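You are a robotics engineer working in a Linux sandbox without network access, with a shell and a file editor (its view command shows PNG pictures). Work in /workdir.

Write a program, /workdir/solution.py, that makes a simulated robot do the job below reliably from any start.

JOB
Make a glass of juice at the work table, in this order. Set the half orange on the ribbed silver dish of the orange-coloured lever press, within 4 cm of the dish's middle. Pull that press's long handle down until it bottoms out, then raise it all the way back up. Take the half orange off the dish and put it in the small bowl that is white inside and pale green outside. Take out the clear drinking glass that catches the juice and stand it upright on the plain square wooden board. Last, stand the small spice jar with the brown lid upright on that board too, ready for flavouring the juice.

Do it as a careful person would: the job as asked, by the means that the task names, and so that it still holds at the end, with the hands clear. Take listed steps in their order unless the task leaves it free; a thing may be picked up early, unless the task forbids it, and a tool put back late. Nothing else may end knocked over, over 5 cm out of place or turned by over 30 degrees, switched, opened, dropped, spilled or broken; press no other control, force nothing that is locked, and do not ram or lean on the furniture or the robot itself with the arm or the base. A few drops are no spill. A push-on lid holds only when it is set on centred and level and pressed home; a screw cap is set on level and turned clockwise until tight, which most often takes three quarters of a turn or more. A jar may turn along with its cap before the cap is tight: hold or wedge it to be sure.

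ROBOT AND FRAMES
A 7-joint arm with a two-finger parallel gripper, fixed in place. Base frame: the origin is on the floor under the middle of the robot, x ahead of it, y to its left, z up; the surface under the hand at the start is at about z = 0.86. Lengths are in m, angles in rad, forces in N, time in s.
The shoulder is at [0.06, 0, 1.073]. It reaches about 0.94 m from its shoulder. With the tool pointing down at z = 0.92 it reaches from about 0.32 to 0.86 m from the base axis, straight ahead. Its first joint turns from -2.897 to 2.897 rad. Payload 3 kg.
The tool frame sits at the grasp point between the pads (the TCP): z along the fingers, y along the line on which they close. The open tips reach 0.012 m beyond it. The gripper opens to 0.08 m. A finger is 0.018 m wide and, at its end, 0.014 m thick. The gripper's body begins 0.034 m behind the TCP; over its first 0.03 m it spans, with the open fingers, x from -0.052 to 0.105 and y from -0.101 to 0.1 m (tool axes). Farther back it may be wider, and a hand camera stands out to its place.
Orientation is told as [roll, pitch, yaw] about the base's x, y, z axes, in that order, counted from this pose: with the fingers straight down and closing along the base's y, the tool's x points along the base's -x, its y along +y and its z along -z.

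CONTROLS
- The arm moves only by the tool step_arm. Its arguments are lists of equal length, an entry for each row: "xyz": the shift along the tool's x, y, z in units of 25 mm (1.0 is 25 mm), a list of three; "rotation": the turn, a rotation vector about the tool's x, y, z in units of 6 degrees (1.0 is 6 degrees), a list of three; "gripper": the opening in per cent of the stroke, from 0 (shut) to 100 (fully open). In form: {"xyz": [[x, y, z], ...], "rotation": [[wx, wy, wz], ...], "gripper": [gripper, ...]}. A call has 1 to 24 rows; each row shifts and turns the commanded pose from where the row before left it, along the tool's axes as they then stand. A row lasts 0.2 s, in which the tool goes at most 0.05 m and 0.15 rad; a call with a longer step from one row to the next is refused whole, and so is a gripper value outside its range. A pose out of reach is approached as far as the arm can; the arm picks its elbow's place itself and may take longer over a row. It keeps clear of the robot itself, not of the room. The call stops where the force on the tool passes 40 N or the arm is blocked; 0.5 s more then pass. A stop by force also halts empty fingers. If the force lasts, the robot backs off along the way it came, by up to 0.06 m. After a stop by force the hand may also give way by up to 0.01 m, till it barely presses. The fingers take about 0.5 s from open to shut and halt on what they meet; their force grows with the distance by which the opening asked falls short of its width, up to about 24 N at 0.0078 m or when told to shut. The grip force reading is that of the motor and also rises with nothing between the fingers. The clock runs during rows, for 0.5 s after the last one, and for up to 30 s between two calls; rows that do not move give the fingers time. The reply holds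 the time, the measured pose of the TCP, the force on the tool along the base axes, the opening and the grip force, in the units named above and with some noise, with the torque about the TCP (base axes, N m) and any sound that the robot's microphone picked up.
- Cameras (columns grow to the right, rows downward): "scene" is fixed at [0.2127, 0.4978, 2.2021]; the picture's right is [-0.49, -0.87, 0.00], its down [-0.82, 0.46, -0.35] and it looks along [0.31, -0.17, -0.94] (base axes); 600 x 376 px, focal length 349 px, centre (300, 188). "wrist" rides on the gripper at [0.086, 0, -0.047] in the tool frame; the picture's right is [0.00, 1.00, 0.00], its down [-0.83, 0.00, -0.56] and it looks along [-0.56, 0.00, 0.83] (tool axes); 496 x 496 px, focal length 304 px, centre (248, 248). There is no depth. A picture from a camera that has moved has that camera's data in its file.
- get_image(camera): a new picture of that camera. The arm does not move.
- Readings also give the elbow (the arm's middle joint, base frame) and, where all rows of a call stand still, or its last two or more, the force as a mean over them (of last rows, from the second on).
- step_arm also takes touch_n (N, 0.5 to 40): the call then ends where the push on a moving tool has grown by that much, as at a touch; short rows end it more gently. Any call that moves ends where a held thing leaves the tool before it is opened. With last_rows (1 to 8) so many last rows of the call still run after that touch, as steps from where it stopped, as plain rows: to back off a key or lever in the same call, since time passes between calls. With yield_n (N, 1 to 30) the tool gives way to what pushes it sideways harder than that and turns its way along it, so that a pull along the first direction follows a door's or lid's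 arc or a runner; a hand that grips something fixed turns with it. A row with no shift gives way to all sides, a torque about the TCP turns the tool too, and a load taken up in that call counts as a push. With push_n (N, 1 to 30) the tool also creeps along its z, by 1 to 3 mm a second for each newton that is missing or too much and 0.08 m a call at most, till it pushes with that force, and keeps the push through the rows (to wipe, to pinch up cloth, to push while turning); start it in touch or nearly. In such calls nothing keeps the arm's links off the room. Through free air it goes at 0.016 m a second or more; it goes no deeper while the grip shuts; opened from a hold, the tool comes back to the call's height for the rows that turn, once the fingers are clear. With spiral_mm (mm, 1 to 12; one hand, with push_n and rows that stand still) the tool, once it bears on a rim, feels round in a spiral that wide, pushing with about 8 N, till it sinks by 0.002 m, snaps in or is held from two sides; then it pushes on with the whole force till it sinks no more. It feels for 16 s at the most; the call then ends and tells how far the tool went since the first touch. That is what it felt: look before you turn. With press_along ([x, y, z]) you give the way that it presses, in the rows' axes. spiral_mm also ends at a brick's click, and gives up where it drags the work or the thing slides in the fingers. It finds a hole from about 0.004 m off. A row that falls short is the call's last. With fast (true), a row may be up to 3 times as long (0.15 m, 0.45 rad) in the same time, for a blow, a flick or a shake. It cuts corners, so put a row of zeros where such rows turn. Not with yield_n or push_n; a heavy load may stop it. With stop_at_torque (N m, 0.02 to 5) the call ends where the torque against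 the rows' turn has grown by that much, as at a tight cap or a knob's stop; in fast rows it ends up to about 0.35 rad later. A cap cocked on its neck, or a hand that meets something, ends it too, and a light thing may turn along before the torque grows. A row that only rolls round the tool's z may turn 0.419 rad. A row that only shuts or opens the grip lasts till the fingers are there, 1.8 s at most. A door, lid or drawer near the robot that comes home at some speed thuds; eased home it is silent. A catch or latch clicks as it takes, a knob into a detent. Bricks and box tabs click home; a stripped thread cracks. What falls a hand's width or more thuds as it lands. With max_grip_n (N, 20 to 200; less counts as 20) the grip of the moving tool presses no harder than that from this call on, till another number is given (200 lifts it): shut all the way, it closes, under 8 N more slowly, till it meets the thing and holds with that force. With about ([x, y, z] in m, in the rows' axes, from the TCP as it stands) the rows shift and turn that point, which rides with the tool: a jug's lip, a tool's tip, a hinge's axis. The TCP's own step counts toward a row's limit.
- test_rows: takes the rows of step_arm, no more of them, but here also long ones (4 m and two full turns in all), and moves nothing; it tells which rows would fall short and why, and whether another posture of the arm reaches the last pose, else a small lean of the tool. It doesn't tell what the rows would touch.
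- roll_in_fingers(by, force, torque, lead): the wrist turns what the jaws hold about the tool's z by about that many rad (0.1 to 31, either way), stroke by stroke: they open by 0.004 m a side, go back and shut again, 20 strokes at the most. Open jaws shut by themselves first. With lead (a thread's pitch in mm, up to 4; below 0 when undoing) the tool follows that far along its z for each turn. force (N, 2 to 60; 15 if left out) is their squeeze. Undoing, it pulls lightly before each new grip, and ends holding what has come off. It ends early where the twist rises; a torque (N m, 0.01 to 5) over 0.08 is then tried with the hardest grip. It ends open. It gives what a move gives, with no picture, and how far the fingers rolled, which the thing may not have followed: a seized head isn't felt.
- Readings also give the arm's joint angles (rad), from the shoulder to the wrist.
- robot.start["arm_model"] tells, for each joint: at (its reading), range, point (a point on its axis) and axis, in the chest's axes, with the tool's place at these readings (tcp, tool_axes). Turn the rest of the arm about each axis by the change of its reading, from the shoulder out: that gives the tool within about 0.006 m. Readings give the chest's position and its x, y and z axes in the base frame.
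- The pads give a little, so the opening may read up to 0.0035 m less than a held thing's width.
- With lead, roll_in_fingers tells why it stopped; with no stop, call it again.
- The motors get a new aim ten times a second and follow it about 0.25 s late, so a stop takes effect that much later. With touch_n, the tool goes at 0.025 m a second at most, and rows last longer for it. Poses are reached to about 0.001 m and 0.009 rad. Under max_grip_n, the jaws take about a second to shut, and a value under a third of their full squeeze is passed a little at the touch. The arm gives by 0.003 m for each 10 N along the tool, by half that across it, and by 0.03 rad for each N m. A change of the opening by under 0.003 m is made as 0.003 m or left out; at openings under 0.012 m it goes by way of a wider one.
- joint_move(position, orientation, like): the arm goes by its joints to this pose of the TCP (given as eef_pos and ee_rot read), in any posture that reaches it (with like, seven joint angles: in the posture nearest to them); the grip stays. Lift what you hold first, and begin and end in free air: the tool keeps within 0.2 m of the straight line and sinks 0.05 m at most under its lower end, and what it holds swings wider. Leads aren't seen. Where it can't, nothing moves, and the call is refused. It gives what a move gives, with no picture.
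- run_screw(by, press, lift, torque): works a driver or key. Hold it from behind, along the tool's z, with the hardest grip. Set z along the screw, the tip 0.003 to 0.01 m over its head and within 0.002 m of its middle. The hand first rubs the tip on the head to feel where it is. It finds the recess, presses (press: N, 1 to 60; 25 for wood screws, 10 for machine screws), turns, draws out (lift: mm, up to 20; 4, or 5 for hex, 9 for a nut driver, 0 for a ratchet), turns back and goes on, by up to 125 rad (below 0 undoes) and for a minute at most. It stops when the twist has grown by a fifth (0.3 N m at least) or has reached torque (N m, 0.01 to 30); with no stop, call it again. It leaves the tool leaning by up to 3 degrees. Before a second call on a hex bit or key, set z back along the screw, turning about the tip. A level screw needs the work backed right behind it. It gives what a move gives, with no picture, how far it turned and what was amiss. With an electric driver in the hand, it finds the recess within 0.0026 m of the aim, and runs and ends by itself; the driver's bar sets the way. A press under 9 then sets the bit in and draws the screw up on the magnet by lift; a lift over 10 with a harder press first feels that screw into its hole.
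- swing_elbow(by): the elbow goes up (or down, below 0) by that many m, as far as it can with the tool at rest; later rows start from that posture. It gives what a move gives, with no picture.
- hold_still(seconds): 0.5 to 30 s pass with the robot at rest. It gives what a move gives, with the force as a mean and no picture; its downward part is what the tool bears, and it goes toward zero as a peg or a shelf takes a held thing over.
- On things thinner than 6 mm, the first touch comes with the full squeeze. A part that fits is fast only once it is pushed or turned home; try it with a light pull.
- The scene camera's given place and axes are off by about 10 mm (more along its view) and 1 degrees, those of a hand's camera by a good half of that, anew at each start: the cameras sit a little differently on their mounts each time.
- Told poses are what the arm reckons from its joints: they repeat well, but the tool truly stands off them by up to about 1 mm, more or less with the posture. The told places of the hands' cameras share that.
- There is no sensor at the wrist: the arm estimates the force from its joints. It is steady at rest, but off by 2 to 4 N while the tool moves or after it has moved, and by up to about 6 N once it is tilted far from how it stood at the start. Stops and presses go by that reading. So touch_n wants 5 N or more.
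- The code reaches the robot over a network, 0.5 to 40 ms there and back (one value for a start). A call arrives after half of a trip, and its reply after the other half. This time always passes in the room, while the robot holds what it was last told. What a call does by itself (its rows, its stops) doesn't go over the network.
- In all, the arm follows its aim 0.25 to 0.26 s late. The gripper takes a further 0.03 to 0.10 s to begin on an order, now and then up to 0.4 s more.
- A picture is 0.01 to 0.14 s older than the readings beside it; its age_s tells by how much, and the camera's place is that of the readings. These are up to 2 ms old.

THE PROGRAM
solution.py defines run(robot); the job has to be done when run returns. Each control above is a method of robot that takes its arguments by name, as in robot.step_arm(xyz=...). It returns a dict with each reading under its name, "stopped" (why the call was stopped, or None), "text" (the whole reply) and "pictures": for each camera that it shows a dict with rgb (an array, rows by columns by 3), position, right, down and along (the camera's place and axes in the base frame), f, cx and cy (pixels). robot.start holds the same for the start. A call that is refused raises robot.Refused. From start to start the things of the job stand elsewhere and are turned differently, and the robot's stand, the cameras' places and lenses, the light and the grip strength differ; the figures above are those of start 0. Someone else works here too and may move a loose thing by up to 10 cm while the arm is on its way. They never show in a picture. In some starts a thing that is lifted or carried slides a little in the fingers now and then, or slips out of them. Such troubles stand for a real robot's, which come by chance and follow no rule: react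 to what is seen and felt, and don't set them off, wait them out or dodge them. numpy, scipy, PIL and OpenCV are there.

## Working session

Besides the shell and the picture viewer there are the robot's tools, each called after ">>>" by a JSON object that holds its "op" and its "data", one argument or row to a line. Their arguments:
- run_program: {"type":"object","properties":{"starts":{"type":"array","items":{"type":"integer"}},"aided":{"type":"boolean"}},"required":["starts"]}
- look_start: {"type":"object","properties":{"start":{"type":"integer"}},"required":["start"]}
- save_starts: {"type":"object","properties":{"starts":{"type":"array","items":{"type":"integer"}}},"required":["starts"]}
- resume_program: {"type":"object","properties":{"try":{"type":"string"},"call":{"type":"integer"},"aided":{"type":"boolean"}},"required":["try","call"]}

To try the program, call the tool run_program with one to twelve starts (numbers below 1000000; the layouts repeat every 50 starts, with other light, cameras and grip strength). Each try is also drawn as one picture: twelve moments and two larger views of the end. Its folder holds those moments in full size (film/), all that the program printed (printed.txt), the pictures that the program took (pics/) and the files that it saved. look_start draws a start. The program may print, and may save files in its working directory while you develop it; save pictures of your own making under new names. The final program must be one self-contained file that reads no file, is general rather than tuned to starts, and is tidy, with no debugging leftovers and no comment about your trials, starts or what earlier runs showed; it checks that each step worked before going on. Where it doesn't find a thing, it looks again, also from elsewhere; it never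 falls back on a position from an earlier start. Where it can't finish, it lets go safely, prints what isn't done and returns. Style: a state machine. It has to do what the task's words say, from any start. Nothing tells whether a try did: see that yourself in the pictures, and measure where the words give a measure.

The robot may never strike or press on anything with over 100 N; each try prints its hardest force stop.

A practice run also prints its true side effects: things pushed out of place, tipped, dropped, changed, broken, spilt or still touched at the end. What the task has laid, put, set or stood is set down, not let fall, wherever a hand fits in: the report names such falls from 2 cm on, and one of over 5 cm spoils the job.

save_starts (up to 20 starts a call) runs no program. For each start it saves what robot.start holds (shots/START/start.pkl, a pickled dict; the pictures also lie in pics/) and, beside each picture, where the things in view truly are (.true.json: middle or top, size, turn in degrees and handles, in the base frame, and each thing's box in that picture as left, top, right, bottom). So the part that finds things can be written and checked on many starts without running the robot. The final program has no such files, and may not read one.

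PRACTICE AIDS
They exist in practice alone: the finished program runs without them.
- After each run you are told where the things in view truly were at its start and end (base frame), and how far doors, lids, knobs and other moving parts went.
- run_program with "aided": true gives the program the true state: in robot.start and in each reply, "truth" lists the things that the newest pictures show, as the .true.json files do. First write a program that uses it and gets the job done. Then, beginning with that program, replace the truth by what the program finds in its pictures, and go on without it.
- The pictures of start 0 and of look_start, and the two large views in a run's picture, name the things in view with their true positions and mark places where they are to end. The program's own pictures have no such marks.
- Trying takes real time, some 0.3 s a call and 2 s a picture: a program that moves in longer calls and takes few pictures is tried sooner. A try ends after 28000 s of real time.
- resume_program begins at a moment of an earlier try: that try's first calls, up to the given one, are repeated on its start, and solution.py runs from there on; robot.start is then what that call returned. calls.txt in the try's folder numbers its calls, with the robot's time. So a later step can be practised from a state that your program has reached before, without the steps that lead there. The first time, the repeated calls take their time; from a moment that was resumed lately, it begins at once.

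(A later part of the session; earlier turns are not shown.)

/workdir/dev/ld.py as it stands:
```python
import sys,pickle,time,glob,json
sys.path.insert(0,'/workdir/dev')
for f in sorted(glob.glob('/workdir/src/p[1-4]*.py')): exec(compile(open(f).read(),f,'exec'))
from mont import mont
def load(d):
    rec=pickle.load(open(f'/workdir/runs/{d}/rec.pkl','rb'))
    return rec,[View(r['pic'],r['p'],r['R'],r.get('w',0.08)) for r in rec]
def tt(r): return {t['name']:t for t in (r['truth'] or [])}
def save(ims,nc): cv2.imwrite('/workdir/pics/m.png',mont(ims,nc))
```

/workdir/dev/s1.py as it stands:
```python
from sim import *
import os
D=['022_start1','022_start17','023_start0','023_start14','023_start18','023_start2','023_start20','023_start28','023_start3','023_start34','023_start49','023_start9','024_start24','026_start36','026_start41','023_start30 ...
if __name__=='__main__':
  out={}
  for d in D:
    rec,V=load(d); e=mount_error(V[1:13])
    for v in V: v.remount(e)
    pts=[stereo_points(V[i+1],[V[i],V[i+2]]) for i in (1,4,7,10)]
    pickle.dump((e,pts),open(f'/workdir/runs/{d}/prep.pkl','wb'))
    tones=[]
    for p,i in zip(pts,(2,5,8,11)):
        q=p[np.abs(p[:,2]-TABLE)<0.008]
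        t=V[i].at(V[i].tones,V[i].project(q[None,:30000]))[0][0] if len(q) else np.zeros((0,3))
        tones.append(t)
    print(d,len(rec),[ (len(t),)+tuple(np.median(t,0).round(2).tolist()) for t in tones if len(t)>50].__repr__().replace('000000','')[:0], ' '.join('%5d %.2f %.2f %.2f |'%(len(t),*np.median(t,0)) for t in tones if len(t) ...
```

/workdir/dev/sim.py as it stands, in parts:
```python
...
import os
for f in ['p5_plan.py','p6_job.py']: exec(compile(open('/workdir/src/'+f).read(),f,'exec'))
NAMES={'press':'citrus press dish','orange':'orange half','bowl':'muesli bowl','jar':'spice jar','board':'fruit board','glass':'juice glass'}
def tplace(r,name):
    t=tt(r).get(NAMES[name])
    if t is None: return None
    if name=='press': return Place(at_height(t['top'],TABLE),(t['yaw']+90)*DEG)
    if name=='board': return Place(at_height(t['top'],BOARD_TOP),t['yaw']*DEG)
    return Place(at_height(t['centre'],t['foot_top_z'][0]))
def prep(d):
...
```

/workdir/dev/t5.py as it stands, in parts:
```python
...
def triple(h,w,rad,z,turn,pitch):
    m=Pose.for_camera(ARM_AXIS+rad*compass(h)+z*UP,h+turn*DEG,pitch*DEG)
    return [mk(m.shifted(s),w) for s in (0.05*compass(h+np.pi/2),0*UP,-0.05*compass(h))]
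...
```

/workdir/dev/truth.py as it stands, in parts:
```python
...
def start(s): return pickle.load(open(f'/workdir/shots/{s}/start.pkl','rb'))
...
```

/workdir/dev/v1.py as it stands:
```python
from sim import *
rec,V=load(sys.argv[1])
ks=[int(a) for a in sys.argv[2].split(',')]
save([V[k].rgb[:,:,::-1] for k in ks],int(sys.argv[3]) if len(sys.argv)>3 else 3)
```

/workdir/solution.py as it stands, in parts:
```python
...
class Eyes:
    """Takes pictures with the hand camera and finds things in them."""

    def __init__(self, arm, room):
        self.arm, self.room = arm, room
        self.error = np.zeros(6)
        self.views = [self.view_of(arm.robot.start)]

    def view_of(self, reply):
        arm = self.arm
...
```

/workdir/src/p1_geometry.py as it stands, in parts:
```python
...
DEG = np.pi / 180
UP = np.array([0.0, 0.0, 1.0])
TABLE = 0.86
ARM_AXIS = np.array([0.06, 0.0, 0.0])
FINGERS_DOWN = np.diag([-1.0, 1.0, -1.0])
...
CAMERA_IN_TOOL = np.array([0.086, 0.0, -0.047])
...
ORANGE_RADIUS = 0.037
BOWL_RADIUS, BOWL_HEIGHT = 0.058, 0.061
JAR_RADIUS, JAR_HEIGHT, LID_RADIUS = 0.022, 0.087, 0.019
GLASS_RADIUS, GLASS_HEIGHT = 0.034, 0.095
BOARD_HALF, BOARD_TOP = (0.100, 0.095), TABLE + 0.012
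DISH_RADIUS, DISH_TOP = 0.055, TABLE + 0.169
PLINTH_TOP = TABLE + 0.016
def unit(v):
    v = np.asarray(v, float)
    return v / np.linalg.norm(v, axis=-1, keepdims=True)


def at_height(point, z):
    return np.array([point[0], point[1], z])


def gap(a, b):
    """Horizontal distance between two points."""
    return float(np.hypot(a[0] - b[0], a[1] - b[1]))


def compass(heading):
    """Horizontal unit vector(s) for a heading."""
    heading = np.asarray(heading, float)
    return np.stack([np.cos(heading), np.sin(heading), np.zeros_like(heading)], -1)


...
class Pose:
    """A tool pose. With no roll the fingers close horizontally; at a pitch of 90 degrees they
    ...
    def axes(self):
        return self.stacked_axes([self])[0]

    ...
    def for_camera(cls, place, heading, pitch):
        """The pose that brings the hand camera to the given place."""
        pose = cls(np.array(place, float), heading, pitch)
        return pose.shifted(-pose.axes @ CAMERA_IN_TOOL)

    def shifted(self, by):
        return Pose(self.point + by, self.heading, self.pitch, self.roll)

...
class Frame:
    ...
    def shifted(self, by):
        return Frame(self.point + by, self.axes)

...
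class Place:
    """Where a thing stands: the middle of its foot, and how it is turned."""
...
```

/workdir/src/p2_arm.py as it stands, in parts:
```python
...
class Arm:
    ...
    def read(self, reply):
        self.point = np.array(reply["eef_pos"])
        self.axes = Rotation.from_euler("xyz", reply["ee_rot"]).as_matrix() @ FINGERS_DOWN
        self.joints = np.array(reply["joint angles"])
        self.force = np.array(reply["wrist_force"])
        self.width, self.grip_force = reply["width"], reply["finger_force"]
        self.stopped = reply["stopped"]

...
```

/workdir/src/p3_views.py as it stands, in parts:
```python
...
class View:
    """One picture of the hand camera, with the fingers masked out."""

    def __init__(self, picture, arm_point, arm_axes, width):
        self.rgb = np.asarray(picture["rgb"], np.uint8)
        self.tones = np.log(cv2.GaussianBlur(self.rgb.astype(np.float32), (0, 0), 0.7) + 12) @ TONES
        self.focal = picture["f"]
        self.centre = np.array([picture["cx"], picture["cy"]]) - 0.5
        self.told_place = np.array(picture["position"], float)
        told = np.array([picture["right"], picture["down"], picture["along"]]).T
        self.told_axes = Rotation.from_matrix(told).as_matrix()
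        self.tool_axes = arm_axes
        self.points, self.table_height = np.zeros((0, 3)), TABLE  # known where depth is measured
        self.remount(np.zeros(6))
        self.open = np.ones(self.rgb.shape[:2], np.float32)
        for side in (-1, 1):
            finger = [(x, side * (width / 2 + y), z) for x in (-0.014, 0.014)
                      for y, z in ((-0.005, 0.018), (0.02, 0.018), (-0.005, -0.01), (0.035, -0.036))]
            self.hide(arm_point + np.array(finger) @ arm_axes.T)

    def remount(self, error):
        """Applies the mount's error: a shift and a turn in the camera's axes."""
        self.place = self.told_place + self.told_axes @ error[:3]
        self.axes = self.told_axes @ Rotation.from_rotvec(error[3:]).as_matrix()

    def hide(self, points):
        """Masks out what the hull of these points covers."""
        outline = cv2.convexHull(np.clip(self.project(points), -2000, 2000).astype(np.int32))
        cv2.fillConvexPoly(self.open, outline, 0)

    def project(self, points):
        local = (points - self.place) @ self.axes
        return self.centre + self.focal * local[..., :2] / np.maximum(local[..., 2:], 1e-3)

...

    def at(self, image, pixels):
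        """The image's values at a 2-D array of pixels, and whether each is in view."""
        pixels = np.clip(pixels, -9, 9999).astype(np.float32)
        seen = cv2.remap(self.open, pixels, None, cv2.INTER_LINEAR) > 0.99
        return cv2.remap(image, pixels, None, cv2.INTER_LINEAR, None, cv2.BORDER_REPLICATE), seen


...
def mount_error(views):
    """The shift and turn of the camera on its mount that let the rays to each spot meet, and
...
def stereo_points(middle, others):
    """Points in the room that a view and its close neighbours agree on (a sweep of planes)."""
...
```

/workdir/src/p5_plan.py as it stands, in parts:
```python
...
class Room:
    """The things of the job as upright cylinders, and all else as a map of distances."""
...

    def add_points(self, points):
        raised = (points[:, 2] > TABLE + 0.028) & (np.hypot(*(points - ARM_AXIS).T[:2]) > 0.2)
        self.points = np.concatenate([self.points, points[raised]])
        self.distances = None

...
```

View /workdir/pics/m.png

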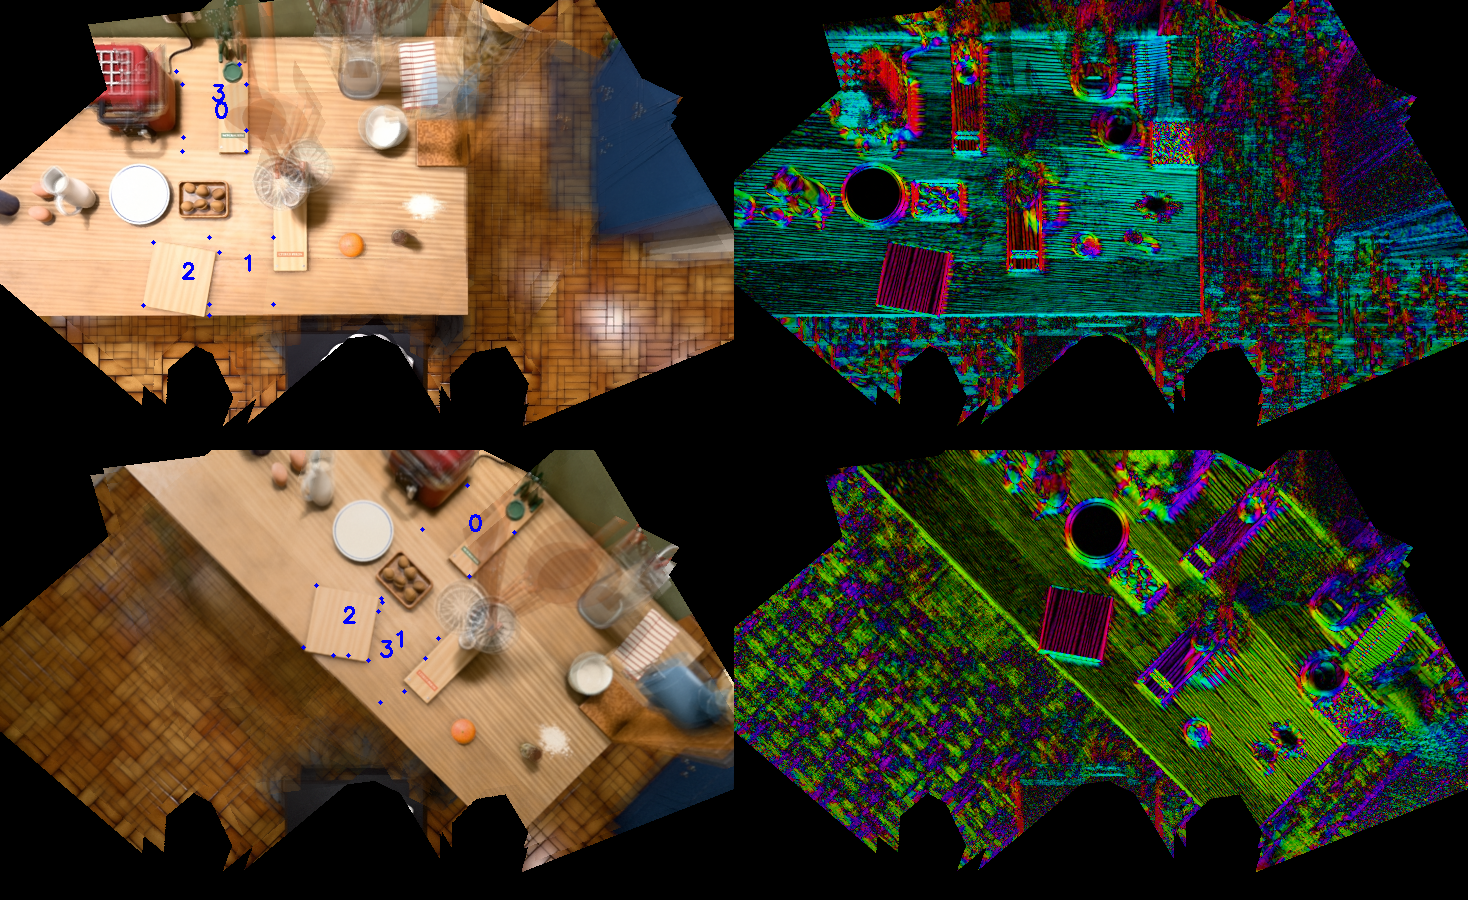

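```bash
cd /workdir/dev; python - <<'E'
import pickle,numpy as np
T=pickle.load(open('T50.pkl','rb'))
print(sorted(round(T[k]['fruit board']['yaw']-T[k]['citrus press dish']['yaw']-90) for k in T))
print(sorted(round(T[k]['citrus press dish']['yaw']+90) for k in T))
print({tuple(T[k]['fruit board']['size']) for k in T},{tuple(T[k]['spice jar']['size']) for k in T},{tuple(T[k]['muesli bowl']['size']) for k in T},{tuple(T[k]['orange half']['size']) for k in T})
print(T[30]['fruit board'],T[17]['fruit board'])
E
python v1.py 026_start41 21,22,23,24,25,27 3
```

```text
[-177, -171, -169, -167, -164, -151, -128, -124, -119, -104, -95, -95, -95, -94, -88, -86, -84, -84, -71, -65, -53, -42, -36, -22, -6, -2, 2, 2, 3, 24, 26, 27, 35, 52, 53, 75, 75, 80, 80, 86, 86, 95, 103, 108, 142, 170, 171, 174, 178, 178]
[-45, -45, -45, 0, 0, 0, 0, 0, 0, 0, 0, 0, 0, 0, 0, 0, 0, 0, 0, 0, 0, 0, 0, 0, 0, 0, 0, 0, 0, 0, 0, 0, 0, 0, 0, 0, 0, 0, 0, 0, 0, 0, 0, 0, 0, 0, 0, 0, 0, 0]
{(0.18, 0.17)} {(0.044, 0.044, 0.086)} {(0.116, 0.116, 0.061)} {(0.074, 0.074, 0.037)}
{'name': 'fruit board', 'top': [0.676, 0.074, 0.871], 'size': [0.18, 0.17], 'yaw': -10.0} {'name': 'fruit board', 'top': [0.362, 0.564, 0.871], 'size': [0.18, 0.17], 'yaw': 170.0}
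```

View /workdir/pics/m.png

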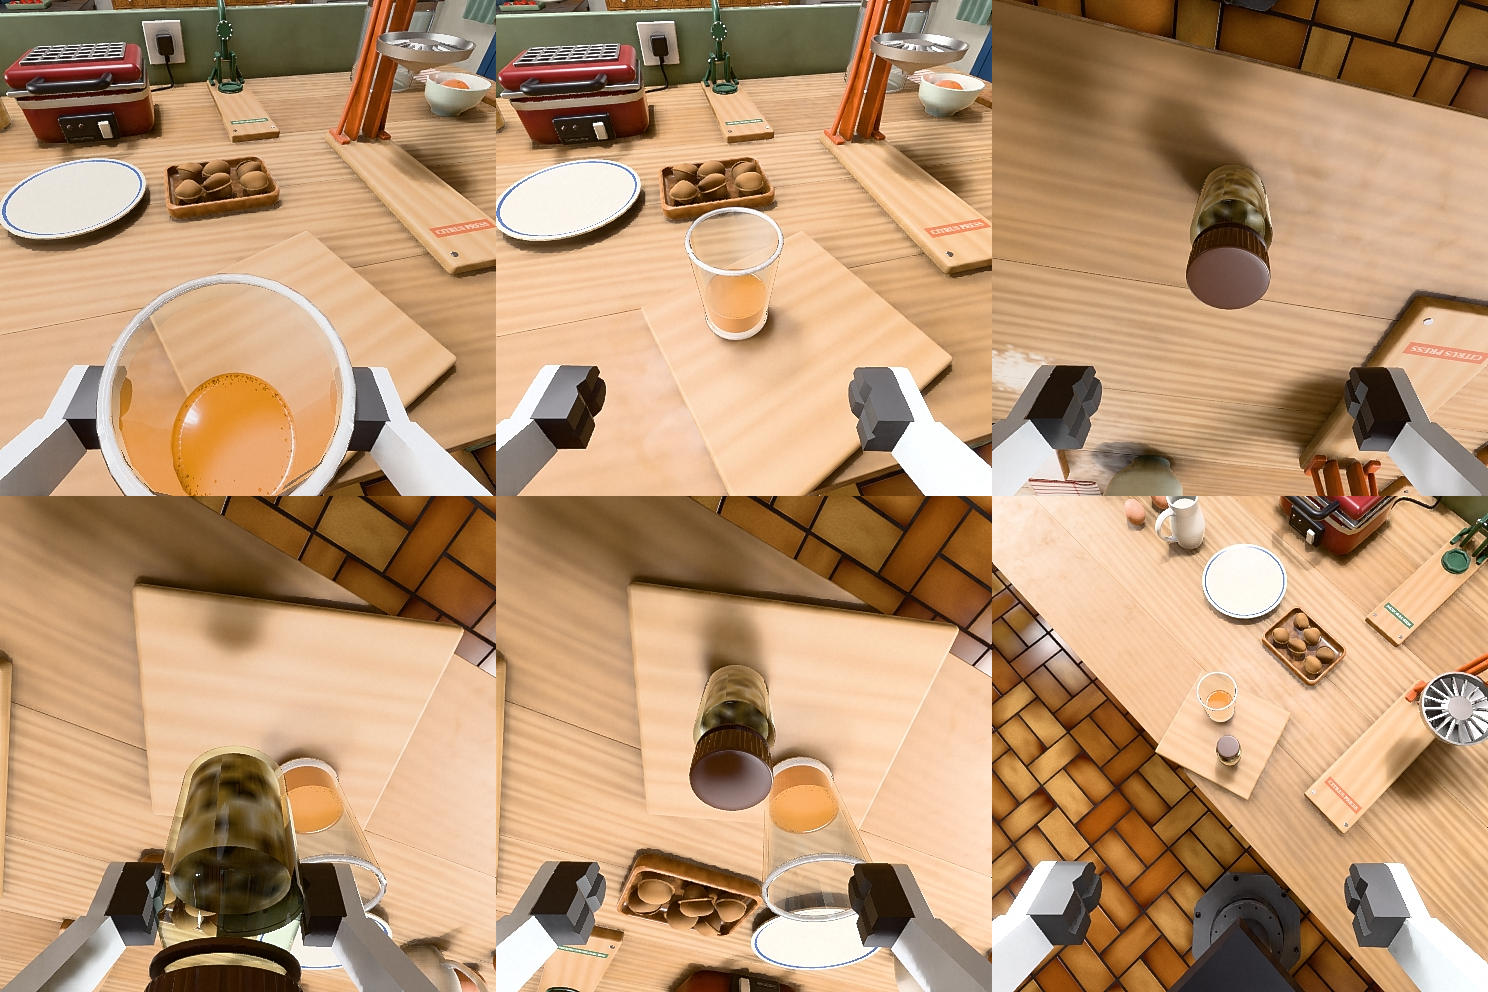

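```bash
cd /workdir/src; cat > p3b_shapes.py <<'E'


# ---------------------------------------------------------------------------------------------
# How the things look, and how well pictures bear that out
# ---------------------------------------------------------------------------------------------
QUARTER_TURN = np.array([[0, -1], [1, 0]])


def circle(radius, z):
    return radius * compass(np.arange(0, 360, 7.5) * DEG) + z * UP


def turned_body(*profile):
    return np.concatenate([circle(radius, z) for radius, z in profile])


def rectangle(back, front, half_width, z):
    return np.array(list(product((back, front), (-half_width, half_width), (z,))))


@dataclass
class Looks:
    """A thing's looks, as points counted from its foot. Each row of colour weighs lightness,
    warmth and redness (less the table's) and adds an offset; all sums are to be above zero."""
    rim: np.ndarray     # its level outline as seen from above
    parts: list         # convex parts whose outlines show from any side
    colour: list
    support: float      # the least edge support that is believed
    swing: float = 0.0  # how far its heading is in doubt


DOME = turned_body(*ORANGE_RADIUS * compass(np.arange(0, 90, 10) * DEG)[:, :2])
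BOWL_RIM, DISH_RIM = circle(BOWL_RADIUS, BOWL_HEIGHT), circle(DISH_RADIUS, DISH_TOP - TABLE)
LID_TOP, GLASS_RIM = circle(LID_RADIUS, JAR_HEIGHT), circle(GLASS_RADIUS, GLASS_HEIGHT)
JAR_BODY = np.r_[turned_body((JAR_RADIUS, 0.002), (JAR_RADIUS, 0.06)), LID_TOP]
BOARD_EDGE = rectangle(-BOARD_HALF[0], BOARD_HALF[0], BOARD_HALF[1], 0)
PLINTH = rectangle(-0.22, 0.11, 0.05, PLINTH_TOP - TABLE)
PLINTH_LABEL = rectangle(-0.180, -0.164, 0.04, PLINTH_TOP - TABLE)
LOOKS = {
    "orange": Looks(circle(ORANGE_RADIUS, 0.012), [DOME], [(3, 0, 12, -0.9), (0, 0, 12, -0.6)], 0.4),
    "bowl": Looks(BOWL_RIM, [BOWL_RIM], [(0, -8, 0, -1.6), (3, 0, 0, 1.5)], 0.4),
    "jar": Looks(LID_TOP, [LID_TOP, JAR_BODY], [(-3, -3, 0, -1), (0, -6, 14, -0.2)], 0.3),
    "glass": Looks(GLASS_RIM, [GLASS_RIM, np.r_[circle(0.028, 0), GLASS_RIM]], [(0, 0, 0, 1)], 0.3),
    "press": Looks(DISH_RIM, [DISH_RIM, PLINTH, PLINTH_LABEL], [(0, -8, 0, -2.2)], 0.3, 3 * DEG),
    "board": Looks(BOARD_EDGE, [BOARD_EDGE], [(0, 8, 0, 2.4), (-3, 0, -12, 1.5)], 0.3, 3 * DEG),
}


def likeness(looks, tones):
    """How well, from 0 to 1, tones fit a thing's colour."""
    weights = np.array(looks.colour, np.float32)
    return np.clip(0.5 + (tones @ weights[:, :3].T + weights[:, 3]).min(-1), 0, 1)


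def colour_fit(looks, views, place, table_tone):
    """How well, from 0 to 1, a thing's colour shows within its rim."""
    face = place.holds(np.concatenate([looks.rim * [share, share, 1] for share in (0.3, 0.55, 0.8)]))
    tones, seen = map(np.array, zip(*(view.at(view.tones, view.project(face[None])) for view in views)))
    return (likeness(looks, tones - table_tone) * seen).sum() / max(seen.sum(), 1)


def outline(view, points, count=48):
    """Evenly spaced points on the outline of a convex part as a view shows it, and the outward
    directions in the picture."""
    pixels = view.project(points)
    corners = cv2.convexHull(pixels.astype(np.float32), returnPoints=False)[:, 0]
    corners = np.r_[corners, corners[0]]
    sides = np.diff(pixels[corners], axis=0)
    lengths = np.r_[0, np.cumsum(np.linalg.norm(sides, axis=1))]
    at = np.interp((np.arange(count) + 0.5) / count * lengths[-1], lengths, np.arange(len(corners)))
    side, share = at.astype(int), (at % 1)[:, None]
    return (points[corners[side]] * (1 - share) + points[corners[side + 1]] * share,
            unit(sides[side] @ QUARTER_TURN))


def edge_support(views, parts, place, shifts, blur):
    """For each shift of a thing: how much more the tones change across its outlines than along
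    them, up to 1. A few glimpsed points count for less than whole outlines."""
    total, count = np.zeros(len(shifts)), 0
    for view, part in product(views, parts):
        points, outward = outline(view, place.holds(part))
        pixels = view.project(points + shifts[:, None])
        reach = max(1.5, blur * view.focal / np.linalg.norm(view.place - place.point))
        steps = reach * np.array([outward, -outward, outward @ QUARTER_TURN, -outward @ QUARTER_TURN])
        tones, seen = map(np.array, zip(*(view.at(view.tones, pixels + step) for step in steps)))
        seen = seen.mean((0, 1)) > 0.8
        across, along = np.linalg.norm((tones[::2] - tones[1::2]) * [1, 1, 1.5], axis=-1)
        total += ((across - along) / (across + along + 0.1))[:, seen].sum(1)
        count += seen.sum()
    return total / max(count, 20 * len(parts))


def fit(views, parts, place, swing):
    """The place near the given one, turned by up to swing, that the views bear out best, and its
    support."""
    for step in (0.0036, 0.0015, 0.0005):
        shifts = step * np.array(list(product(range(-5, 6), range(-5, 6), [0])))
        turn, trials = step / 0.08, []
        for heading in place.heading + np.arange(-int(swing / turn), int(swing / turn) + 1) * turn:
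            supports = edge_support(views, parts, Place(place.point, heading), shifts, step)
            trials.append((Place(place.point + shifts[supports.argmax()], heading), supports.max()))
        place, support = max(trials, key=lambda trial: trial[1])
        swing = min(swing, turn)
    return place, support


def directions(image, faint):
    """The direction of an image's edges as a doubled angle, so that their sign does not count."""
    slope = np.atleast_3d(np.gradient(image, axis=0) + 1j * np.gradient(image, axis=1))
    doubled = (slope ** 2).sum(-1) / ((np.abs(slope) ** 2).sum(-1) + faint ** 2)
    return np.dstack([doubled.real, doubled.imag]).astype(np.float32)


class TopView:
    """Views laid onto the level plane of a thing's rim: its edges and the thing's colour."""
    CELL = 0.003

    def __init__(self, looks, views, middle, span, table_tone):
        self.looks, self.foot = looks, middle[2]
        self.half = int(np.linalg.norm(looks.rim[0, :2]) / self.CELL) + 4
        self.lines = [at + self.CELL * np.arange(-(count := int(reach / self.CELL) + self.half), count + 1)
                      for at, reach in zip(middle, span)]
        self.plane = np.stack(np.meshgrid(*self.lines, [self.foot + looks.rim[0, 2]], indexing="ij"), -1)[:, :, 0]
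        edges, colour, weight = 0, 0, np.float32(0.7)
        for view in views:
            tones, seen = view.at(view.tones, view.project(self.plane))
            edges += seen[..., None] * directions(tones, 0.03)
            colour += seen * likeness(looks, tones - table_tone)
            weight += seen
        self.edges, self.colour = edges / weight[..., None], colour / weight

    def keep_raised(self, points):
        """Leaves the colour only where measured points show a low plateau, not the bare table."""
        bins = [np.append(line, np.inf) for line in self.lines]
        rise = points[:, 2] - TABLE
        low, raised = (cv2.GaussianBlur(np.histogram2d(*points[which].T[:2], bins)[0], (0, 0), 3)
                       for which in (np.abs(rise) < 0.022, np.abs(rise - 0.014) < 0.008))
        self.colour *= (raised + 0.005) / (low + 0.015)

    def match(self, heading):
        """For each place: how well the two weakest of the rim's four sides and the colour show."""
        around = np.arctan2(*np.mgrid[-self.half:self.half + 1, -self.half:self.half + 1][::-1])
        inside = np.zeros(around.shape, np.float32)
        corners = Place(np.zeros(3), heading).holds(self.looks.rim)[:, 1::-1] / self.CELL + self.half
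        cv2.fillConvexPoly(inside, cv2.convexHull(np.int32(16 * corners)), 1, shift=4)
        border = directions(cv2.GaussianBlur(inside, (0, 0), 1), 0.3)
        sides = [border * (np.cos(around - heading - k * np.pi / 2) > 0.7)[..., None] for k in range(4)]
        matches = [cv2.matchTemplate(self.edges, side / np.linalg.norm(side, axis=-1).sum(), cv2.TM_CCORR)
                   for side in sides]
        colour = cv2.matchTemplate(self.colour, inside / inside.sum(), cv2.TM_CCORR)
        return (np.sort(matches, 0)[:2].mean(0) + 0.1) * colour ** 2

    def likely_places(self, headings, count=3):
        matches = np.array([self.match(heading) for heading in headings])
        plane, places = self.plane[self.half:-self.half, self.half:-self.half], []
        for _ in range(count):
            turn, *cell = np.unravel_index(matches.argmax(), matches.shape)
            places.append(Place(at_height(plane[tuple(cell)], self.foot), headings[turn])); places[-1].r = matches.max()
            matches[:, np.linalg.norm(plane - plane[tuple(cell)], axis=-1) < 0.04] = -1
        return places
E
python - <<'E'
s=open('p1_geometry.py').read()
s+='''
    def holds(self, points):
        """Where the points of a thing that stands here are."""
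        return self.point + Rotation.from_rotvec(self.heading * UP).apply(points)
'''
open('p1_geometry.py','w').write(s)
s=open('p3_views.py').read()
s=s.replace("        self.points, self.table_height = np.zeros((0, 3)), TABLE  # known where depth is measured\n","        self.points = np.zeros((0, 3))  # what it shows in space, once depth is measured\n")
s+='''

def levelled(points):
    """Measured points without the slight tilt and offset that the table shows in them."""
    terms = np.c_[points[:, :2] - np.median(points[:, :2], 0), np.ones(len(points))]
    rise, plane = points[:, 2] - TABLE, np.zeros(3)
    for band in (0.02, 0.01, 0.006, 0.004):
        on = np.abs(rise - terms @ plane) < band
        plane = np.linalg.solve(terms[on].T @ terms[on] + np.diag([3, 3, 100]), terms[on].T @ rise[on])
    return points - np.outer(terms @ plane, UP)
'''
open('p3_views.py','w').write(s)
E
cd ../dev; cat > s3.py <<'E'
from sim import *
from s1 import D
def table_tone(V,pts):
    return np.median(np.concatenate([V[i].at(V[i].tones,V[i].project(p[np.abs(p[:,2]-TABLE)<0.008][None,::5]))[0][0] for p,i in zip(pts,(2,5,8,11)) if (np.abs(p[:,2]-TABLE)<0.008).any()]),0)
def ready(d):
    rec,V,pts=prep(d); T=table_tone(V,pts)
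    for p,i in zip(pts,(2,5,8,11)): V[i].points=levelled(p)
    return rec,V,T
E
cat > s5.py <<'E'
from s3 import *
for d in D[:17]:
    rec,V,T=ready(d); o=f'{d[4:]:8s}'; t0=time.time()
    for n in ('press','orange','bowl','jar','board'):
        t=tplace(rec[12],n); tv=TopView(LOOKS[n],V[1:13],np.array([.5,0,t.point[2].round(3)]),(.55,.95),T)
        if n=='board': tv.keep_raised(np.concatenate([v.points for v in V[1:13]]))
        C=tv.likely_places(np.arange(0,90,3)*DEG if n=='board' else [0.])
        good=[(k,c) for k,c in enumerate(C) if gap(c.point,t.point)<0.03]; bad=[c for c in C if gap(c.point,t.point)>=0.03]
        o+=' | '+('#%d %2.0f %.2f'%(good[0][0],gap(good[0][1].point,t.point)*1000,good[0][1].r) if good else '-- miss --')+' / %.2f'%bad[0].r
    print(o,'%.0fs'%(time.time()-t0))
E
python s5.py
```

```text
start1   | #0  0 0.51 / 0.27 | #0  1 0.53 / 0.08 | #0  1 0.62 / 0.12 | #0  0 0.30 / 0.10 | #0  3 0.21 / 0.12 8s
start17  | #0  1 0.48 / 0.24 | #0  4 0.27 / 0.12 | #0  2 0.51 / 0.12 | #0  2 0.25 / 0.09 | #0  6 0.20 / 0.07 8s
start0   | #0  2 0.49 / 0.28 | #0  1 0.57 / 0.10 | #0  4 0.60 / 0.13 | #0  2 0.20 / 0.10 | #0  8 0.20 / 0.11 8s
start14  | #0  1 0.48 / 0.24 | #0  2 0.46 / 0.11 | #0  3 0.58 / 0.12 | #0  3 0.26 / 0.11 | #0  8 0.14 / 0.08 9s
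start18  | #0  1 0.46 / 0.27 | #0  1 0.61 / 0.07 | #0  1 0.56 / 0.13 | #0  2 0.30 / 0.07 | #0  3 0.21 / 0.08 8s
start2   | #0  1 0.51 / 0.28 | #0  2 0.59 / 0.09 | #0  1 0.66 / 0.13 | #0  2 0.28 / 0.10 | #0  3 0.19 / 0.07 9s
start20  | #0  3 0.55 / 0.22 | #0  1 0.64 / 0.07 | #0  3 0.43 / 0.12 | #0  3 0.31 / 0.09 | #0  6 0.21 / 0.07 8s
start28  | #0  5 0.54 / 0.19 | #0  3 0.50 / 0.10 | #0  2 0.61 / 0.16 | -- miss -- / 0.04 | #0  6 0.16 / 0.09 8s
start3   | #0  3 0.55 / 0.28 | #0  0 0.52 / 0.09 | #0  3 0.66 / 0.12 | #0  2 0.27 / 0.11 | #0  3 0.21 / 0.09 9s
start34  | #0  3 0.44 / 0.17 | #0  1 0.21 / 0.12 | #0  1 0.59 / 0.12 | #0  3 0.17 / 0.13 | #0  4 0.14 / 0.06 7s
start49  | #0  4 0.48 / 0.16 | #0  4 0.62 / 0.08 | #0  2 0.57 / 0.14 | #0  4 0.22 / 0.13 | #0  3 0.22 / 0.06 8s
start9   | #0  0 0.53 / 0.27 | #0  3 0.53 / 0.08 | #0  3 0.60 / 0.12 | #0  1 0.20 / 0.09 | #0  4 0.22 / 0.08 7s
start24  | #0  2 0.51 / 0.26 | #0  4 0.62 / 0.08 | #0  3 0.51 / 0.12 | #0  3 0.28 / 0.09 | #0  0 0.29 / 0.08 7s
start36  | #0  1 0.48 / 0.25 | #0  1 0.44 / 0.12 | #0  2 0.61 / 0.12 | #0  0 0.30 / 0.08 | #0  3 0.26 / 0.14 7s
start41  | #0  2 0.47 / 0.27 | #0  4 0.48 / 0.10 | #0  2 0.55 / 0.13 | #0  1 0.29 / 0.06 | #0 10 0.17 / 0.11 8s
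start30  | #0  1 0.53 / 0.20 | #0  2 0.44 / 0.11 | #0  3 0.48 / 0.17 | #1  3 0.12 / 0.16 | #1  4 0.07 / 0.07 8s
start5   | #0  2 0.52 / 0.27 | #0  3 0.62 / 0.13 | #0  1 0.64 / 0.12 | #0  3 0.27 / 0.05 | #0  4 0.24 / 0.08 7s
```

```bash
cd /workdir/dev; python - <<'E'
from sim import *
S=[pickle.load(open(f'/workdir/shots/{k}/start.pkl','rb')) for k in range(50)]
d=np.array([np.array(s['pictures']['wrist']['position'])-s['eef_pos']-Rotation.from_euler('xyz',s['ee_rot']).as_matrix()@FINGERS_DOWN@CAMERA_IN_TOOL for s in S])*1000
print(d.mean(0),d.std(0))
for r in ['026_start41','023_start0']:
    rec,V=load(r)
    print(np.array([v.told_place-q['p']-q['R']@CAMERA_IN_TOOL for v,q in zip(V,rec)])[[0,1,2,3,5,13,14,18,20,21,23]].T.round(4)*1000)
    t=tt(rec[14]); 
E
```

```text
[ 0.18531724  0.08004887 -0.96340093] [0.82498856 0.88494798 0.26037666]
[[-0.7 -1.1 -1.4 -1.5 -1.6 -0.9 -1.  -1.3 -1.5 -1.7 -0.7]
 [-0.1 -0.2 -0.4 -0.6 -0.1 -0.1 -0.5  0.1 -0.2  0.2 -0.3]
 [-0.9 -1.4 -1.1 -1.1 -0.9 -1.1 -0.9 -1.3 -1.7 -1.3 -0.9]]
[[ 0.6  0.   0.  -0.   0.   0.1  0.2  0.3  0.2  0.2  0. ]
 [-1.1 -1.4 -1.4 -1.4 -1.2 -1.3 -0.9 -1.  -0.7 -1.6 -1.1]
 [-1.  -1.5 -1.1 -1.2 -1.4 -1.1 -1.  -0.9 -1.4 -1.5 -1.2]]
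```

```bash
cd /workdir/dev; cat > c1.py <<'E'
from sim import *
T=pickle.load(open('T50.pkl','rb'))
CA=np.array([[0,1,0],[-.83,0,-.56],[-.56,0,.83]]).T
def fake(pose):
    A=pose.axes@CA
    return View(dict(rgb=np.zeros((496,496,3),np.uint8),f=304,cx=248,cy=248,position=pose.point+pose.axes@CAMERA_IN_TOOL,right=A[:,0],down=A[:,1],along=A[:,2]),pose.point,pose.axes,0.08)
def views(hs,r,z=1.44):
    o=[]
    for h in np.array(hs)*DEG:
        m=Pose.for_camera(ARM_AXIS+r*compass(h)+z*UP,h+170*DEG,136*DEG)
        o+=[fake(m.shifted(s)) for s in (0.05*compass(h+np.pi/2),0*UP,-0.05*compass(h))]
    return o
for hs,r in (((50,17,-16,-49),.48),((56,29,2,-26,-56),.46),((56,29,2,-26,-56),.44),((55,25,-5,-35,-65),.48),((55,25,-5,-35,-65),.46),((55,25,-5,-35,-65),.44),((58,32,6,-20,-46,-72),.46)):
    V=views(hs,r); o=f'{hs} {r}'
    for n in ('orange','jar','bowl','board'):
        c=[]
        for k in T:
            p=tplace(dict(truth=list(T[k].values())),n); P=p.holds(LOOKS[n].rim)
            c.append(sum(v.at(v.open,v.project(P[None]))[1].mean() for v in V))
        o+=f' | {n} '+' '.join('%.1f'%x for x in sorted(c)[:3])
    print(o)
E
python c1.py
```

```text
(50, 17, -16, -49) 0.48 | orange 3.4 3.7 3.9 | jar 0.0 3.1 3.3 | bowl 4.0 5.0 6.0 | board 3.0 3.0 3.0
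(56, 29, 2, -26, -56) 0.46 | orange 5.3 5.6 5.7 | jar 1.0 4.5 4.5 | bowl 6.0 6.4 6.4 | board 4.0 4.0 4.2
(56, 29, 2, -26, -56) 0.44 | orange 5.1 5.8 6.1 | jar 1.4 4.6 4.8 | bowl 6.0 6.4 6.4 | board 4.2 4.2 4.2
(55, 25, -5, -35, -65) 0.48 | orange 4.3 5.4 5.5 | jar 2.4 3.7 4.0 | bowl 5.7 6.0 6.0 | board 3.5 3.5 3.8
(55, 25, -5, -35, -65) 0.46 | orange 4.2 5.8 5.9 | jar 2.5 4.2 4.4 | bowl 6.0 6.0 6.0 | board 3.5 3.5 3.8
(55, 25, -5, -35, -65) 0.44 | orange 4.2 5.6 5.8 | jar 2.6 4.6 4.7 | bowl 6.0 6.0 6.0 | board 3.5 3.5 3.8
(58, 32, 6, -20, -46, -72) 0.46 | orange 5.4 6.4 6.7 | jar 3.0 5.3 5.5 | bowl 6.5 7.4 7.8 | board 4.5 4.5 4.5
```

```bash
cd /workdir/src; python - <<'E'
s=open('p3_views.py').read()
s=s.replace('''    def __init__(self, picture, arm_point, arm_axes, width):''','''    def __init__(self, picture, arm_point, arm_axes, width, offset=0.0):''')
s=s.replace('''self.told_place = np.array(picture["position"], float)''','''self.told_place = np.array(picture["position"], float) + offset''')
s=s.replace('''    def at(self, image, pixels):''','''    def shows(self, points):
        """The share of the points that is in view."""
        return self.at(self.open, self.project(points[None]))[1].mean()

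    def at(self, image, pixels):''')
open('p3_views.py','w').write(s)
s=open('p1_geometry.py').read()
s+='''
    def offset_of(self, point):
        """How far a point lies ahead of the thing and to its left."""
        return Rotation.from_rotvec(-self.heading * UP).apply(point - self.point)[:2]
'''
open('p1_geometry.py','w').write(s)
s=open('p5_plan.py').read()
s=s.replace('''    def add_points(self''','''    def ground(self, point):
        """The height of what a thing at this point stands on."""
        for name, corners, top in (("press", PLINTH, PLINTH_TOP), ("board", BOARD_EDGE, BOARD_TOP)):
            if name in self.places:
                offset = self.places[name].offset_of(point)
                if np.all((corners[0, :2] < offset) & (offset < corners[-1, :2])):
                    return top
        return TABLE

    def seats(self):
        """The places of the half orange on the dish and in the bowl."""
        return [Place(at_height(self.places[name].point, z))
                for name, z in (("press", DISH_TOP), ("bowl", BOWL_SEAT)) if name in self.places]

    def add_points(self''')
open('p5_plan.py','w').write(s)
s=open('p1_geometry.py').read()
s=s.replace("BOWL_RADIUS, BOWL_HEIGHT = 0.058, 0.061","BOWL_RADIUS, BOWL_HEIGHT, BOWL_SEAT = 0.058, 0.061, TABLE + 0.021")
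open('p1_geometry.py','w').write(s)
E
cat > p4_eyes.py <<'E'


class Eyes:
    """Takes pictures with the hand camera and finds things in them."""
    TABLE_MIDDLE, TABLE_SPAN = np.array([0.5, 0.0, TABLE]), (0.55, 0.95)

    def __init__(self, arm, room):
        self.arm, self.room = arm, room
        told = arm.robot.start["pictures"]["wrist"]["position"]
        self.offset = at_height(arm.point + arm.axes @ CAMERA_IN_TOOL - told, 0)
        self.error = np.zeros(6)
        self.table_tone = None

    def look(self):
        arm = self.arm
        picture = arm.robot.get_image(camera="wrist")["pictures"]["wrist"]
        return self.masked(View(picture, arm.point, arm.axes, arm.width, self.offset))

    def masked(self, view):
        view.remount(self.error)
        if len(self.arm.load):
            view.hide(self.arm.point + self.arm.load_hull @ self.arm.axes.T)
        return view

    def calibrate(self, triples):
        """Learns how the camera sits on its mount and how it renders the table's colour."""
        views = [view for triple in triples for view in triple]
        self.error = mount_error(views)
        for view in views:
            view.remount(self.error)
        tones = []
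        for view in map(self.measure_depth, triples):
            on_table = view.points[np.abs(view.points[:, 2] - TABLE) < 0.006]
            columns, rows = np.int32(view.project(on_table)).clip(0, len(view.tones) - 1).T
            tones.append(view.tones[rows, columns])
        self.table_tone = np.median(np.concatenate(tones), 0)

    def measure_depth(self, triple):
        triple[1].points = levelled(stereo_points(triple[1], triple[::2]))
        return triple[1]

    def judge(self, name, views, guess):
        """The best place for a thing near a guess, and how far it is to be believed: 1 is enough."""
        looks = LOOKS[name]
        views = [view for view in views if view.shows(guess.holds(looks.rim)) > 0.2]
        if not views:
            return guess, 0.0
        place, support = fit(views, looks.parts, guess, looks.swing)
        colour = colour_fit(looks, views, place, self.table_tone)
        return place, support / looks.support * min(1.0, colour / 0.5)

    def guesses(self, name, views, middle, span):
        """Places round a point at which the views seem to show a thing."""
        ground = {"board": lambda _: BOARD_TOP, "press": lambda _: TABLE}.get(name, self.room.ground)
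        top = TopView(LOOKS[name], views, at_height(middle, ground(middle)), span, self.table_tone)
        if name == "board":
            top.keep_raised(np.concatenate([view.points for view in views]))
            return top.likely_places(np.arange(0, 180, 4) * DEG)
        points = [at_height(place.point, ground(place.point)) for place in top.likely_places([0.0])]
        if name == "press":
            return [max((Place(point, heading) for heading in np.arange(-180, 180, 3) * DEG),
                        key=lambda place: edge_support(views, [PLINTH], place, np.zeros((1, 3)), 0.005)[0])
                    for point in points[:2]]
        return [Place(point) for point in points] + (self.room.seats() if name == "orange" else [])

    def find(self, name, views, near=None):
        """Where a thing is, round a given point or anywhere on the table; None if it is not seen."""
        middle, span = (self.TABLE_MIDDLE, self.TABLE_SPAN) if near is None else (near, (0.25, 0.25))
        place, belief = max((self.judge(name, views, guess) for guess in self.guesses(name, views, middle, span)),
                            key=lambda judged: judged[1])
        return place if belief >= 1 else None
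E
cd ../dev; cat > s8.py <<'E'
from s3 import *
class FA: pass
def setup(d):
    rec,V,T=ready(d); room=Room()
    for n in ('press','board','bowl'): room.places[n]=tplace(rec[12],n)
    E=Eyes.__new__(Eyes); E.room=room; E.table_tone=T
    for r,v in zip(rec,V):
        L=r['load']
        if len(L):
            P=np.concatenate([L[:,:3]+1.25*L[:,3:]*u for u in unit(np.array([q for q in product((-1,0,1),repeat=3) if any(q)]))])
            v.hide(r['p']+P@r['R'].T)
    return rec,V,E
CASES=(('press',13,13),('glass',13,12),('glass',16,12),('orange',14,14),('orange',15,15),('orange',17,17),('bowl',18,18),('orange',19,19),('glass',20,19),('board',21,21),('glass',22,22),('jar',23,22),('board',24,24),('jar',25,25))
if __name__=='__main__':
  print(' '*8+''.join(f'|{n[:6]+str(k):9s}' for n,k,_ in CASES))
  rng=np.random.default_rng(0)
  for d in D[:16]:
    rec,V,E=setup(d); o=f'{d[4:]:8s}'
    for n,k,kt in CASES:
        t=tplace(rec[kt],n); p,b=E.judge(n,[V[k]],Place(t.point+np.r_[rng.normal(0,.003,2),0],t.heading))
        f=max(E.judge(n,[V[k]],Place(t.point+rng.uniform(.05,.1)*compass(a),t.heading))[1] for a in np.arange(0,6.28,.52))
        o+='|%2.0f %2.0f/%2.0f '%(gap(p.point,t.point)*1000,b*LOOKS[n].support*100,f*LOOKS[n].support*100)
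    print(o)
E
python s8.py
```

```text
        |press13  |glass13  |glass16  |orange14 |orange15 |orange17 |bowl18   |orange19 |glass20  |board21  |glass22  |jar23    |board24  |jar25    
start1  | 1 57/16 | 4 33/16 | 1 42/22 | 1 68/ 6 | 3 58/29 |17 39/18 | 3 61/15 | 1 66/28 | 3 55/28 | 5 19/25 | 1 59/29 | 2 42/ 4 | 1 54/40 | 0 49/ 8 
start17 | 2 58/13 | 3 32/19 | 1 41/21 | 0 64/16 | 1 41/13 | 2 63/14 | 2 46/21 | 6 21/34 | 1 54/23 |11 17/28 | 4 49/19 | 1 53/ 0 | 2 44/34 | 1 44/ 1 
start0  | 3 58/20 | 4 29/19 | 2 40/24 | 1 70/ 6 | 3 61/13 | 3 57/27 | 4 51/20 |10 67/31 | 3 51/32 | 3  0/28 | 3 46/22 | 2 45/ 2 | 7 51/34 | 2 45/ 2 
start14 | 3 61/19 | 3 35/21 | 3 43/20 | 2 64/10 | 2 64/24 | 3 69/14 | 2 65/12 | 1 71/24 | 2 57/29 | 4 18/27 | 1 55/19 | 3 52/ 1 | 2 44/29 | 2 48/26 
start18 | 2 62/21 | 1 35/19 | 1 41/22 | 2 70/10 | 1 61/12 | 3 64/36 | 3 62/15 | 2 70/31 | 0 54/22 |16 15/27 | 2 58/27 | 2 60/13 | 3 42/31 | 2 53/ 3 
start2  | 1 57/19 | 4 29/23 | 1 39/23 | 1 71/ 6 | 1 56/21 | 1 64/20 | 1 56/34 |15 59/33 | 1 57/26 | 5 20/28 | 1 51/19 | 1 53/ 3 | 3 49/35 | 1 45/ 6 
start20 | 4 57/20 | 3 30/23 | 4 37/21 | 2 70/ 2 | 2 58/21 | 2 68/14 | 4 63/20 |12 67/28 | 4 58/18 | 9  0/23 | 4 56/15 | 1 56/17 | 5 54/47 | 2 52/ 5 
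start28 | 6 58/21 | 6 28/20 | 7 35/20 | 2 70/12 | 6 61/15 | 9 67/16 | 3 68/15 | 6 71/36 | 1 55/38 | 2 27/24 | 1 58/18 | 4  0/ 7 | 5 50/38 | 4 53/ 2 
start3  | 4 65/21 | 5 32/17 | 6 38/23 | 4 68/15 | 6 68/18 | 6 68/13 | 1 68/23 | 3  0/ 0 | 7 46/27 |14  0/37 | 7 42/27 | 1 43/10 | 3 49/34 | 3 51/ 8 
start34 | 2 53/11 | 3 27/19 | 4 34/19 | 2 62/ 8 | 2 52/24 | 4 65/26 | 1 55/13 |25  4/ 4 | 3 50/31 | 6 21/28 | 1 51/14 | 2 21/ 2 | 1 45/38 | 3 51/ 3 
start49 | 3 55/13 | 1 27/19 | 1 40/24 | 1 67/12 | 2 58/28 | 1 60/23 | 5 45/23 |25 53/45 | 1 57/23 | 3 14/24 | 2 55/18 | 1 34/15 | 2 45/39 | 4 41/ 3 
start9  | 2 59/10 | 5 30/22 | 1 42/25 | 1 65/13 | 3 55/15 | 2 66/27 | 3 63/15 | 1 68/36 | 1 54/49 |15  0/28 | 5 47/21 | 2 53/ 7 | 5 55/40 | 0 50/ 3 
start24 | 2 64/14 | 3 31/22 | 3 40/26 | 2 70/ 4 | 3 62/20 | 4 65/11 | 4 47/24 |10 16/31 | 2 58/21 | 5 34/24 | 1 58/24 | 2  5/ 0 | 2 49/32 | 2 51/ 4 
start36 | 2 59/19 | 3 31/22 | 2 41/27 | 1 70/ 8 | 2 52/13 | 2 62/24 | 3 53/19 |20 54/31 | 3 53/28 | 8  0/30 | 2 54/23 | 1 46/17 | 2 50/43 | 3 45/ 3 
start41 | 1 61/18 | 0 34/17 | 1 36/18 | 1 69/18 | 1 62/10 | 2 66/12 | 2 74/14 | 4 76/27 | 4 52/22 |18 27/28 | 3 59/25 | 0 51/ 5 | 2 52/34 | 1 51/ 2 
start30 | 1 63/23 | 2 30/24 | 3 38/21 | 2 69/13 | 3 57/16 | 4 65/24 | 3 49/26 |28 49/33 | 2 56/27 | 3 29/25 | 2 49/21 | 2 26/ 0 | 2 49/42 | 2 52/20 
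```

```bash
cd /workdir/dev; cat > s9.py <<'E'
from s8 import *
ims=[]
for d,k,n in (('023_start28',23,'jar'),('024_start24',23,'jar'),('023_start34',23,'jar'),('023_start30',23,'jar'),('022_start17',19,'orange'),('023_start3',19,'orange'),('023_start34',19,'orange'),('024_start24',19,'orange'),('023_start49',19,'orange'),('022_start1',17,'orange')):
    rec,V,E=setup(d); t=tplace(rec[k if n=='orange' else 22],n); im=V[k].rgb[:,:,::-1].copy()
    for part in LOOKS[n].parts:
        for p in V[k].project(outline(V[k],t.holds(part))[0]): cv2.circle(im,tuple(np.int32(p+.5).tolist()),1,(255,0,0),-1)
    c=np.int32(V[k].project(t.point+.04*UP)).clip(150,346); ims.append(im[c[1]-150:c[1]+150,c[0]-150:c[0]+150])
save(ims,5)
E
python s9.py
```

```text
(no output)
```

View /workdir/pics/m.png

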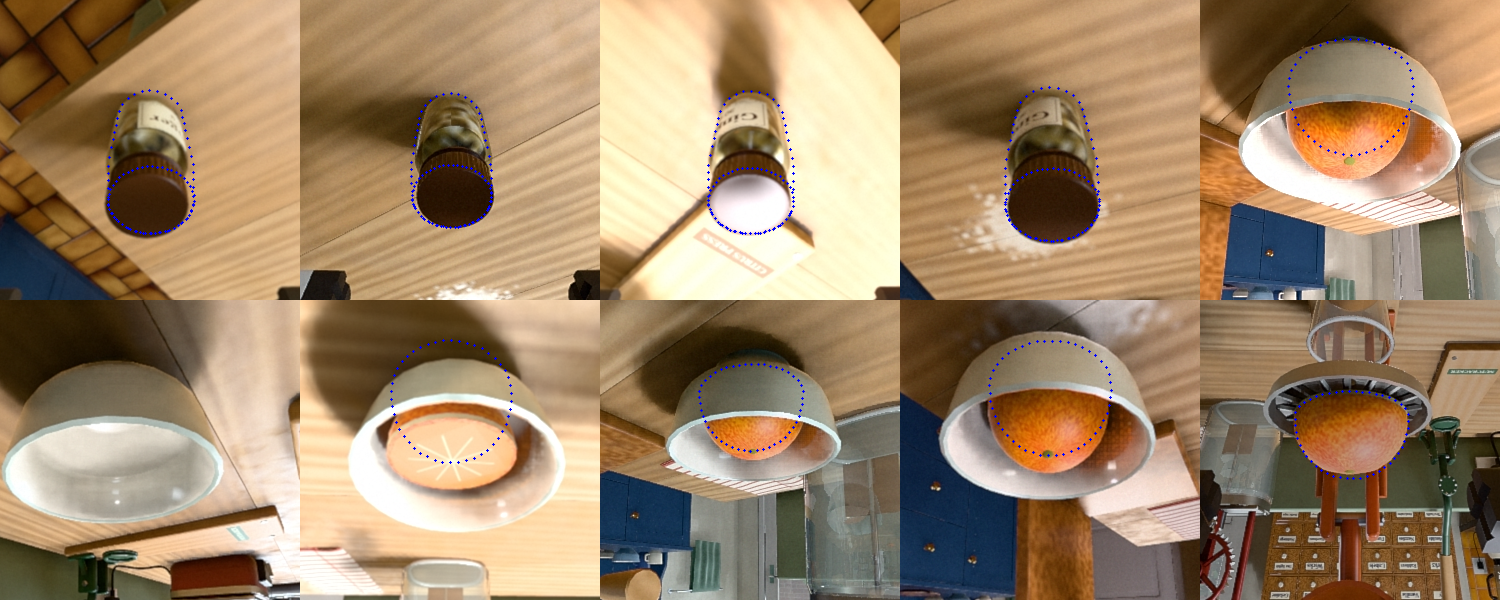

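```bash
cd /workdir/dev; cat > s10.py <<'E'
from s8 import *
S=[]
for d in D[:16]:
    rec,V,E=setup(d)
    S.append(({k:V[k] for k in (13,16,18,20,22,23,25,24,27)},{(n,k):tplace(rec[kt],n) for n,k,kt in CASES}))
def sc(n,ks,parts): return np.mean([fit([V[k]],parts,P[n,k],0)[1] for V,P in S for k in ks])
def tune(n,ks,make,x,steps):
    x=np.array(x,float); best=sc(n,ks,make(x)); print(n,'from',x,round(best,3))
    for it in range(3):
        for i,s in enumerate(steps):
            for sg in (1,-1):
                y=x.copy(); y[i]+=sg*s; b=sc(n,ks,make(y))
                if b>best: x,best=y,b; break
    print(n,'to',x.round(4),round(best,3))
tune('bowl',[18],lambda x:[circle(x[0],.061),turned_body((x[0],.061),(x[1],.035),(x[2],.012))],[.058,.052,.04],[.0005,.002,.003])
print(sc('bowl',[18],[BOWL_RIM]))
tune('jar',[23,25],lambda x:[circle(x[0],x[3]),turned_body((x[0],x[3]),(x[1],.055),(x[2],.003))],[.019,.022,.022,.087],[.0005,.0007,.001,.001])
print(sc('jar',[23,25],[turned_body((.019,.087),(.022,.055),(.021,.003))]))
tune('glass',[16,20,22],lambda x:[circle(x[0],.095),turned_body((x[0],.095),(x[1],.001))],[.034,.028],[.0005,.001])
print(sc('glass',[16,20,22],[GLASS_RIM]))
print('board',sc('board',[24],[BOARD_EDGE]),sc('board',[24],[np.r_[BOARD_EDGE,BOARD_EDGE-.012*UP]]))
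tune('board',[24],lambda x:[np.r_[rectangle(-x[0],x[0],x[1],-x[2]),rectangle(-x[0],x[0],x[1],-.012)]],[.1,.095,0],[.001,.001,.001])
E
python s10.py
```

```text
bowl from [0.058 0.052 0.04 ] 0.559
bowl to [0.057 0.052 0.037] 0.626
0.5827696302672373
jar from [0.019 0.022 0.022 0.087] 0.497
jar to [0.018  0.0213 0.023  0.087 ] 0.584
0.47283561841920313
glass from [0.034 0.028] 0.492
glass to [0.0335 0.025 ] 0.52
0.5657822577108015
board 0.4730991475236849 0.46726173206029625
board from [0.1   0.095 0.   ] 0.467
board to [0.101 0.096 0.   ] 0.471
```

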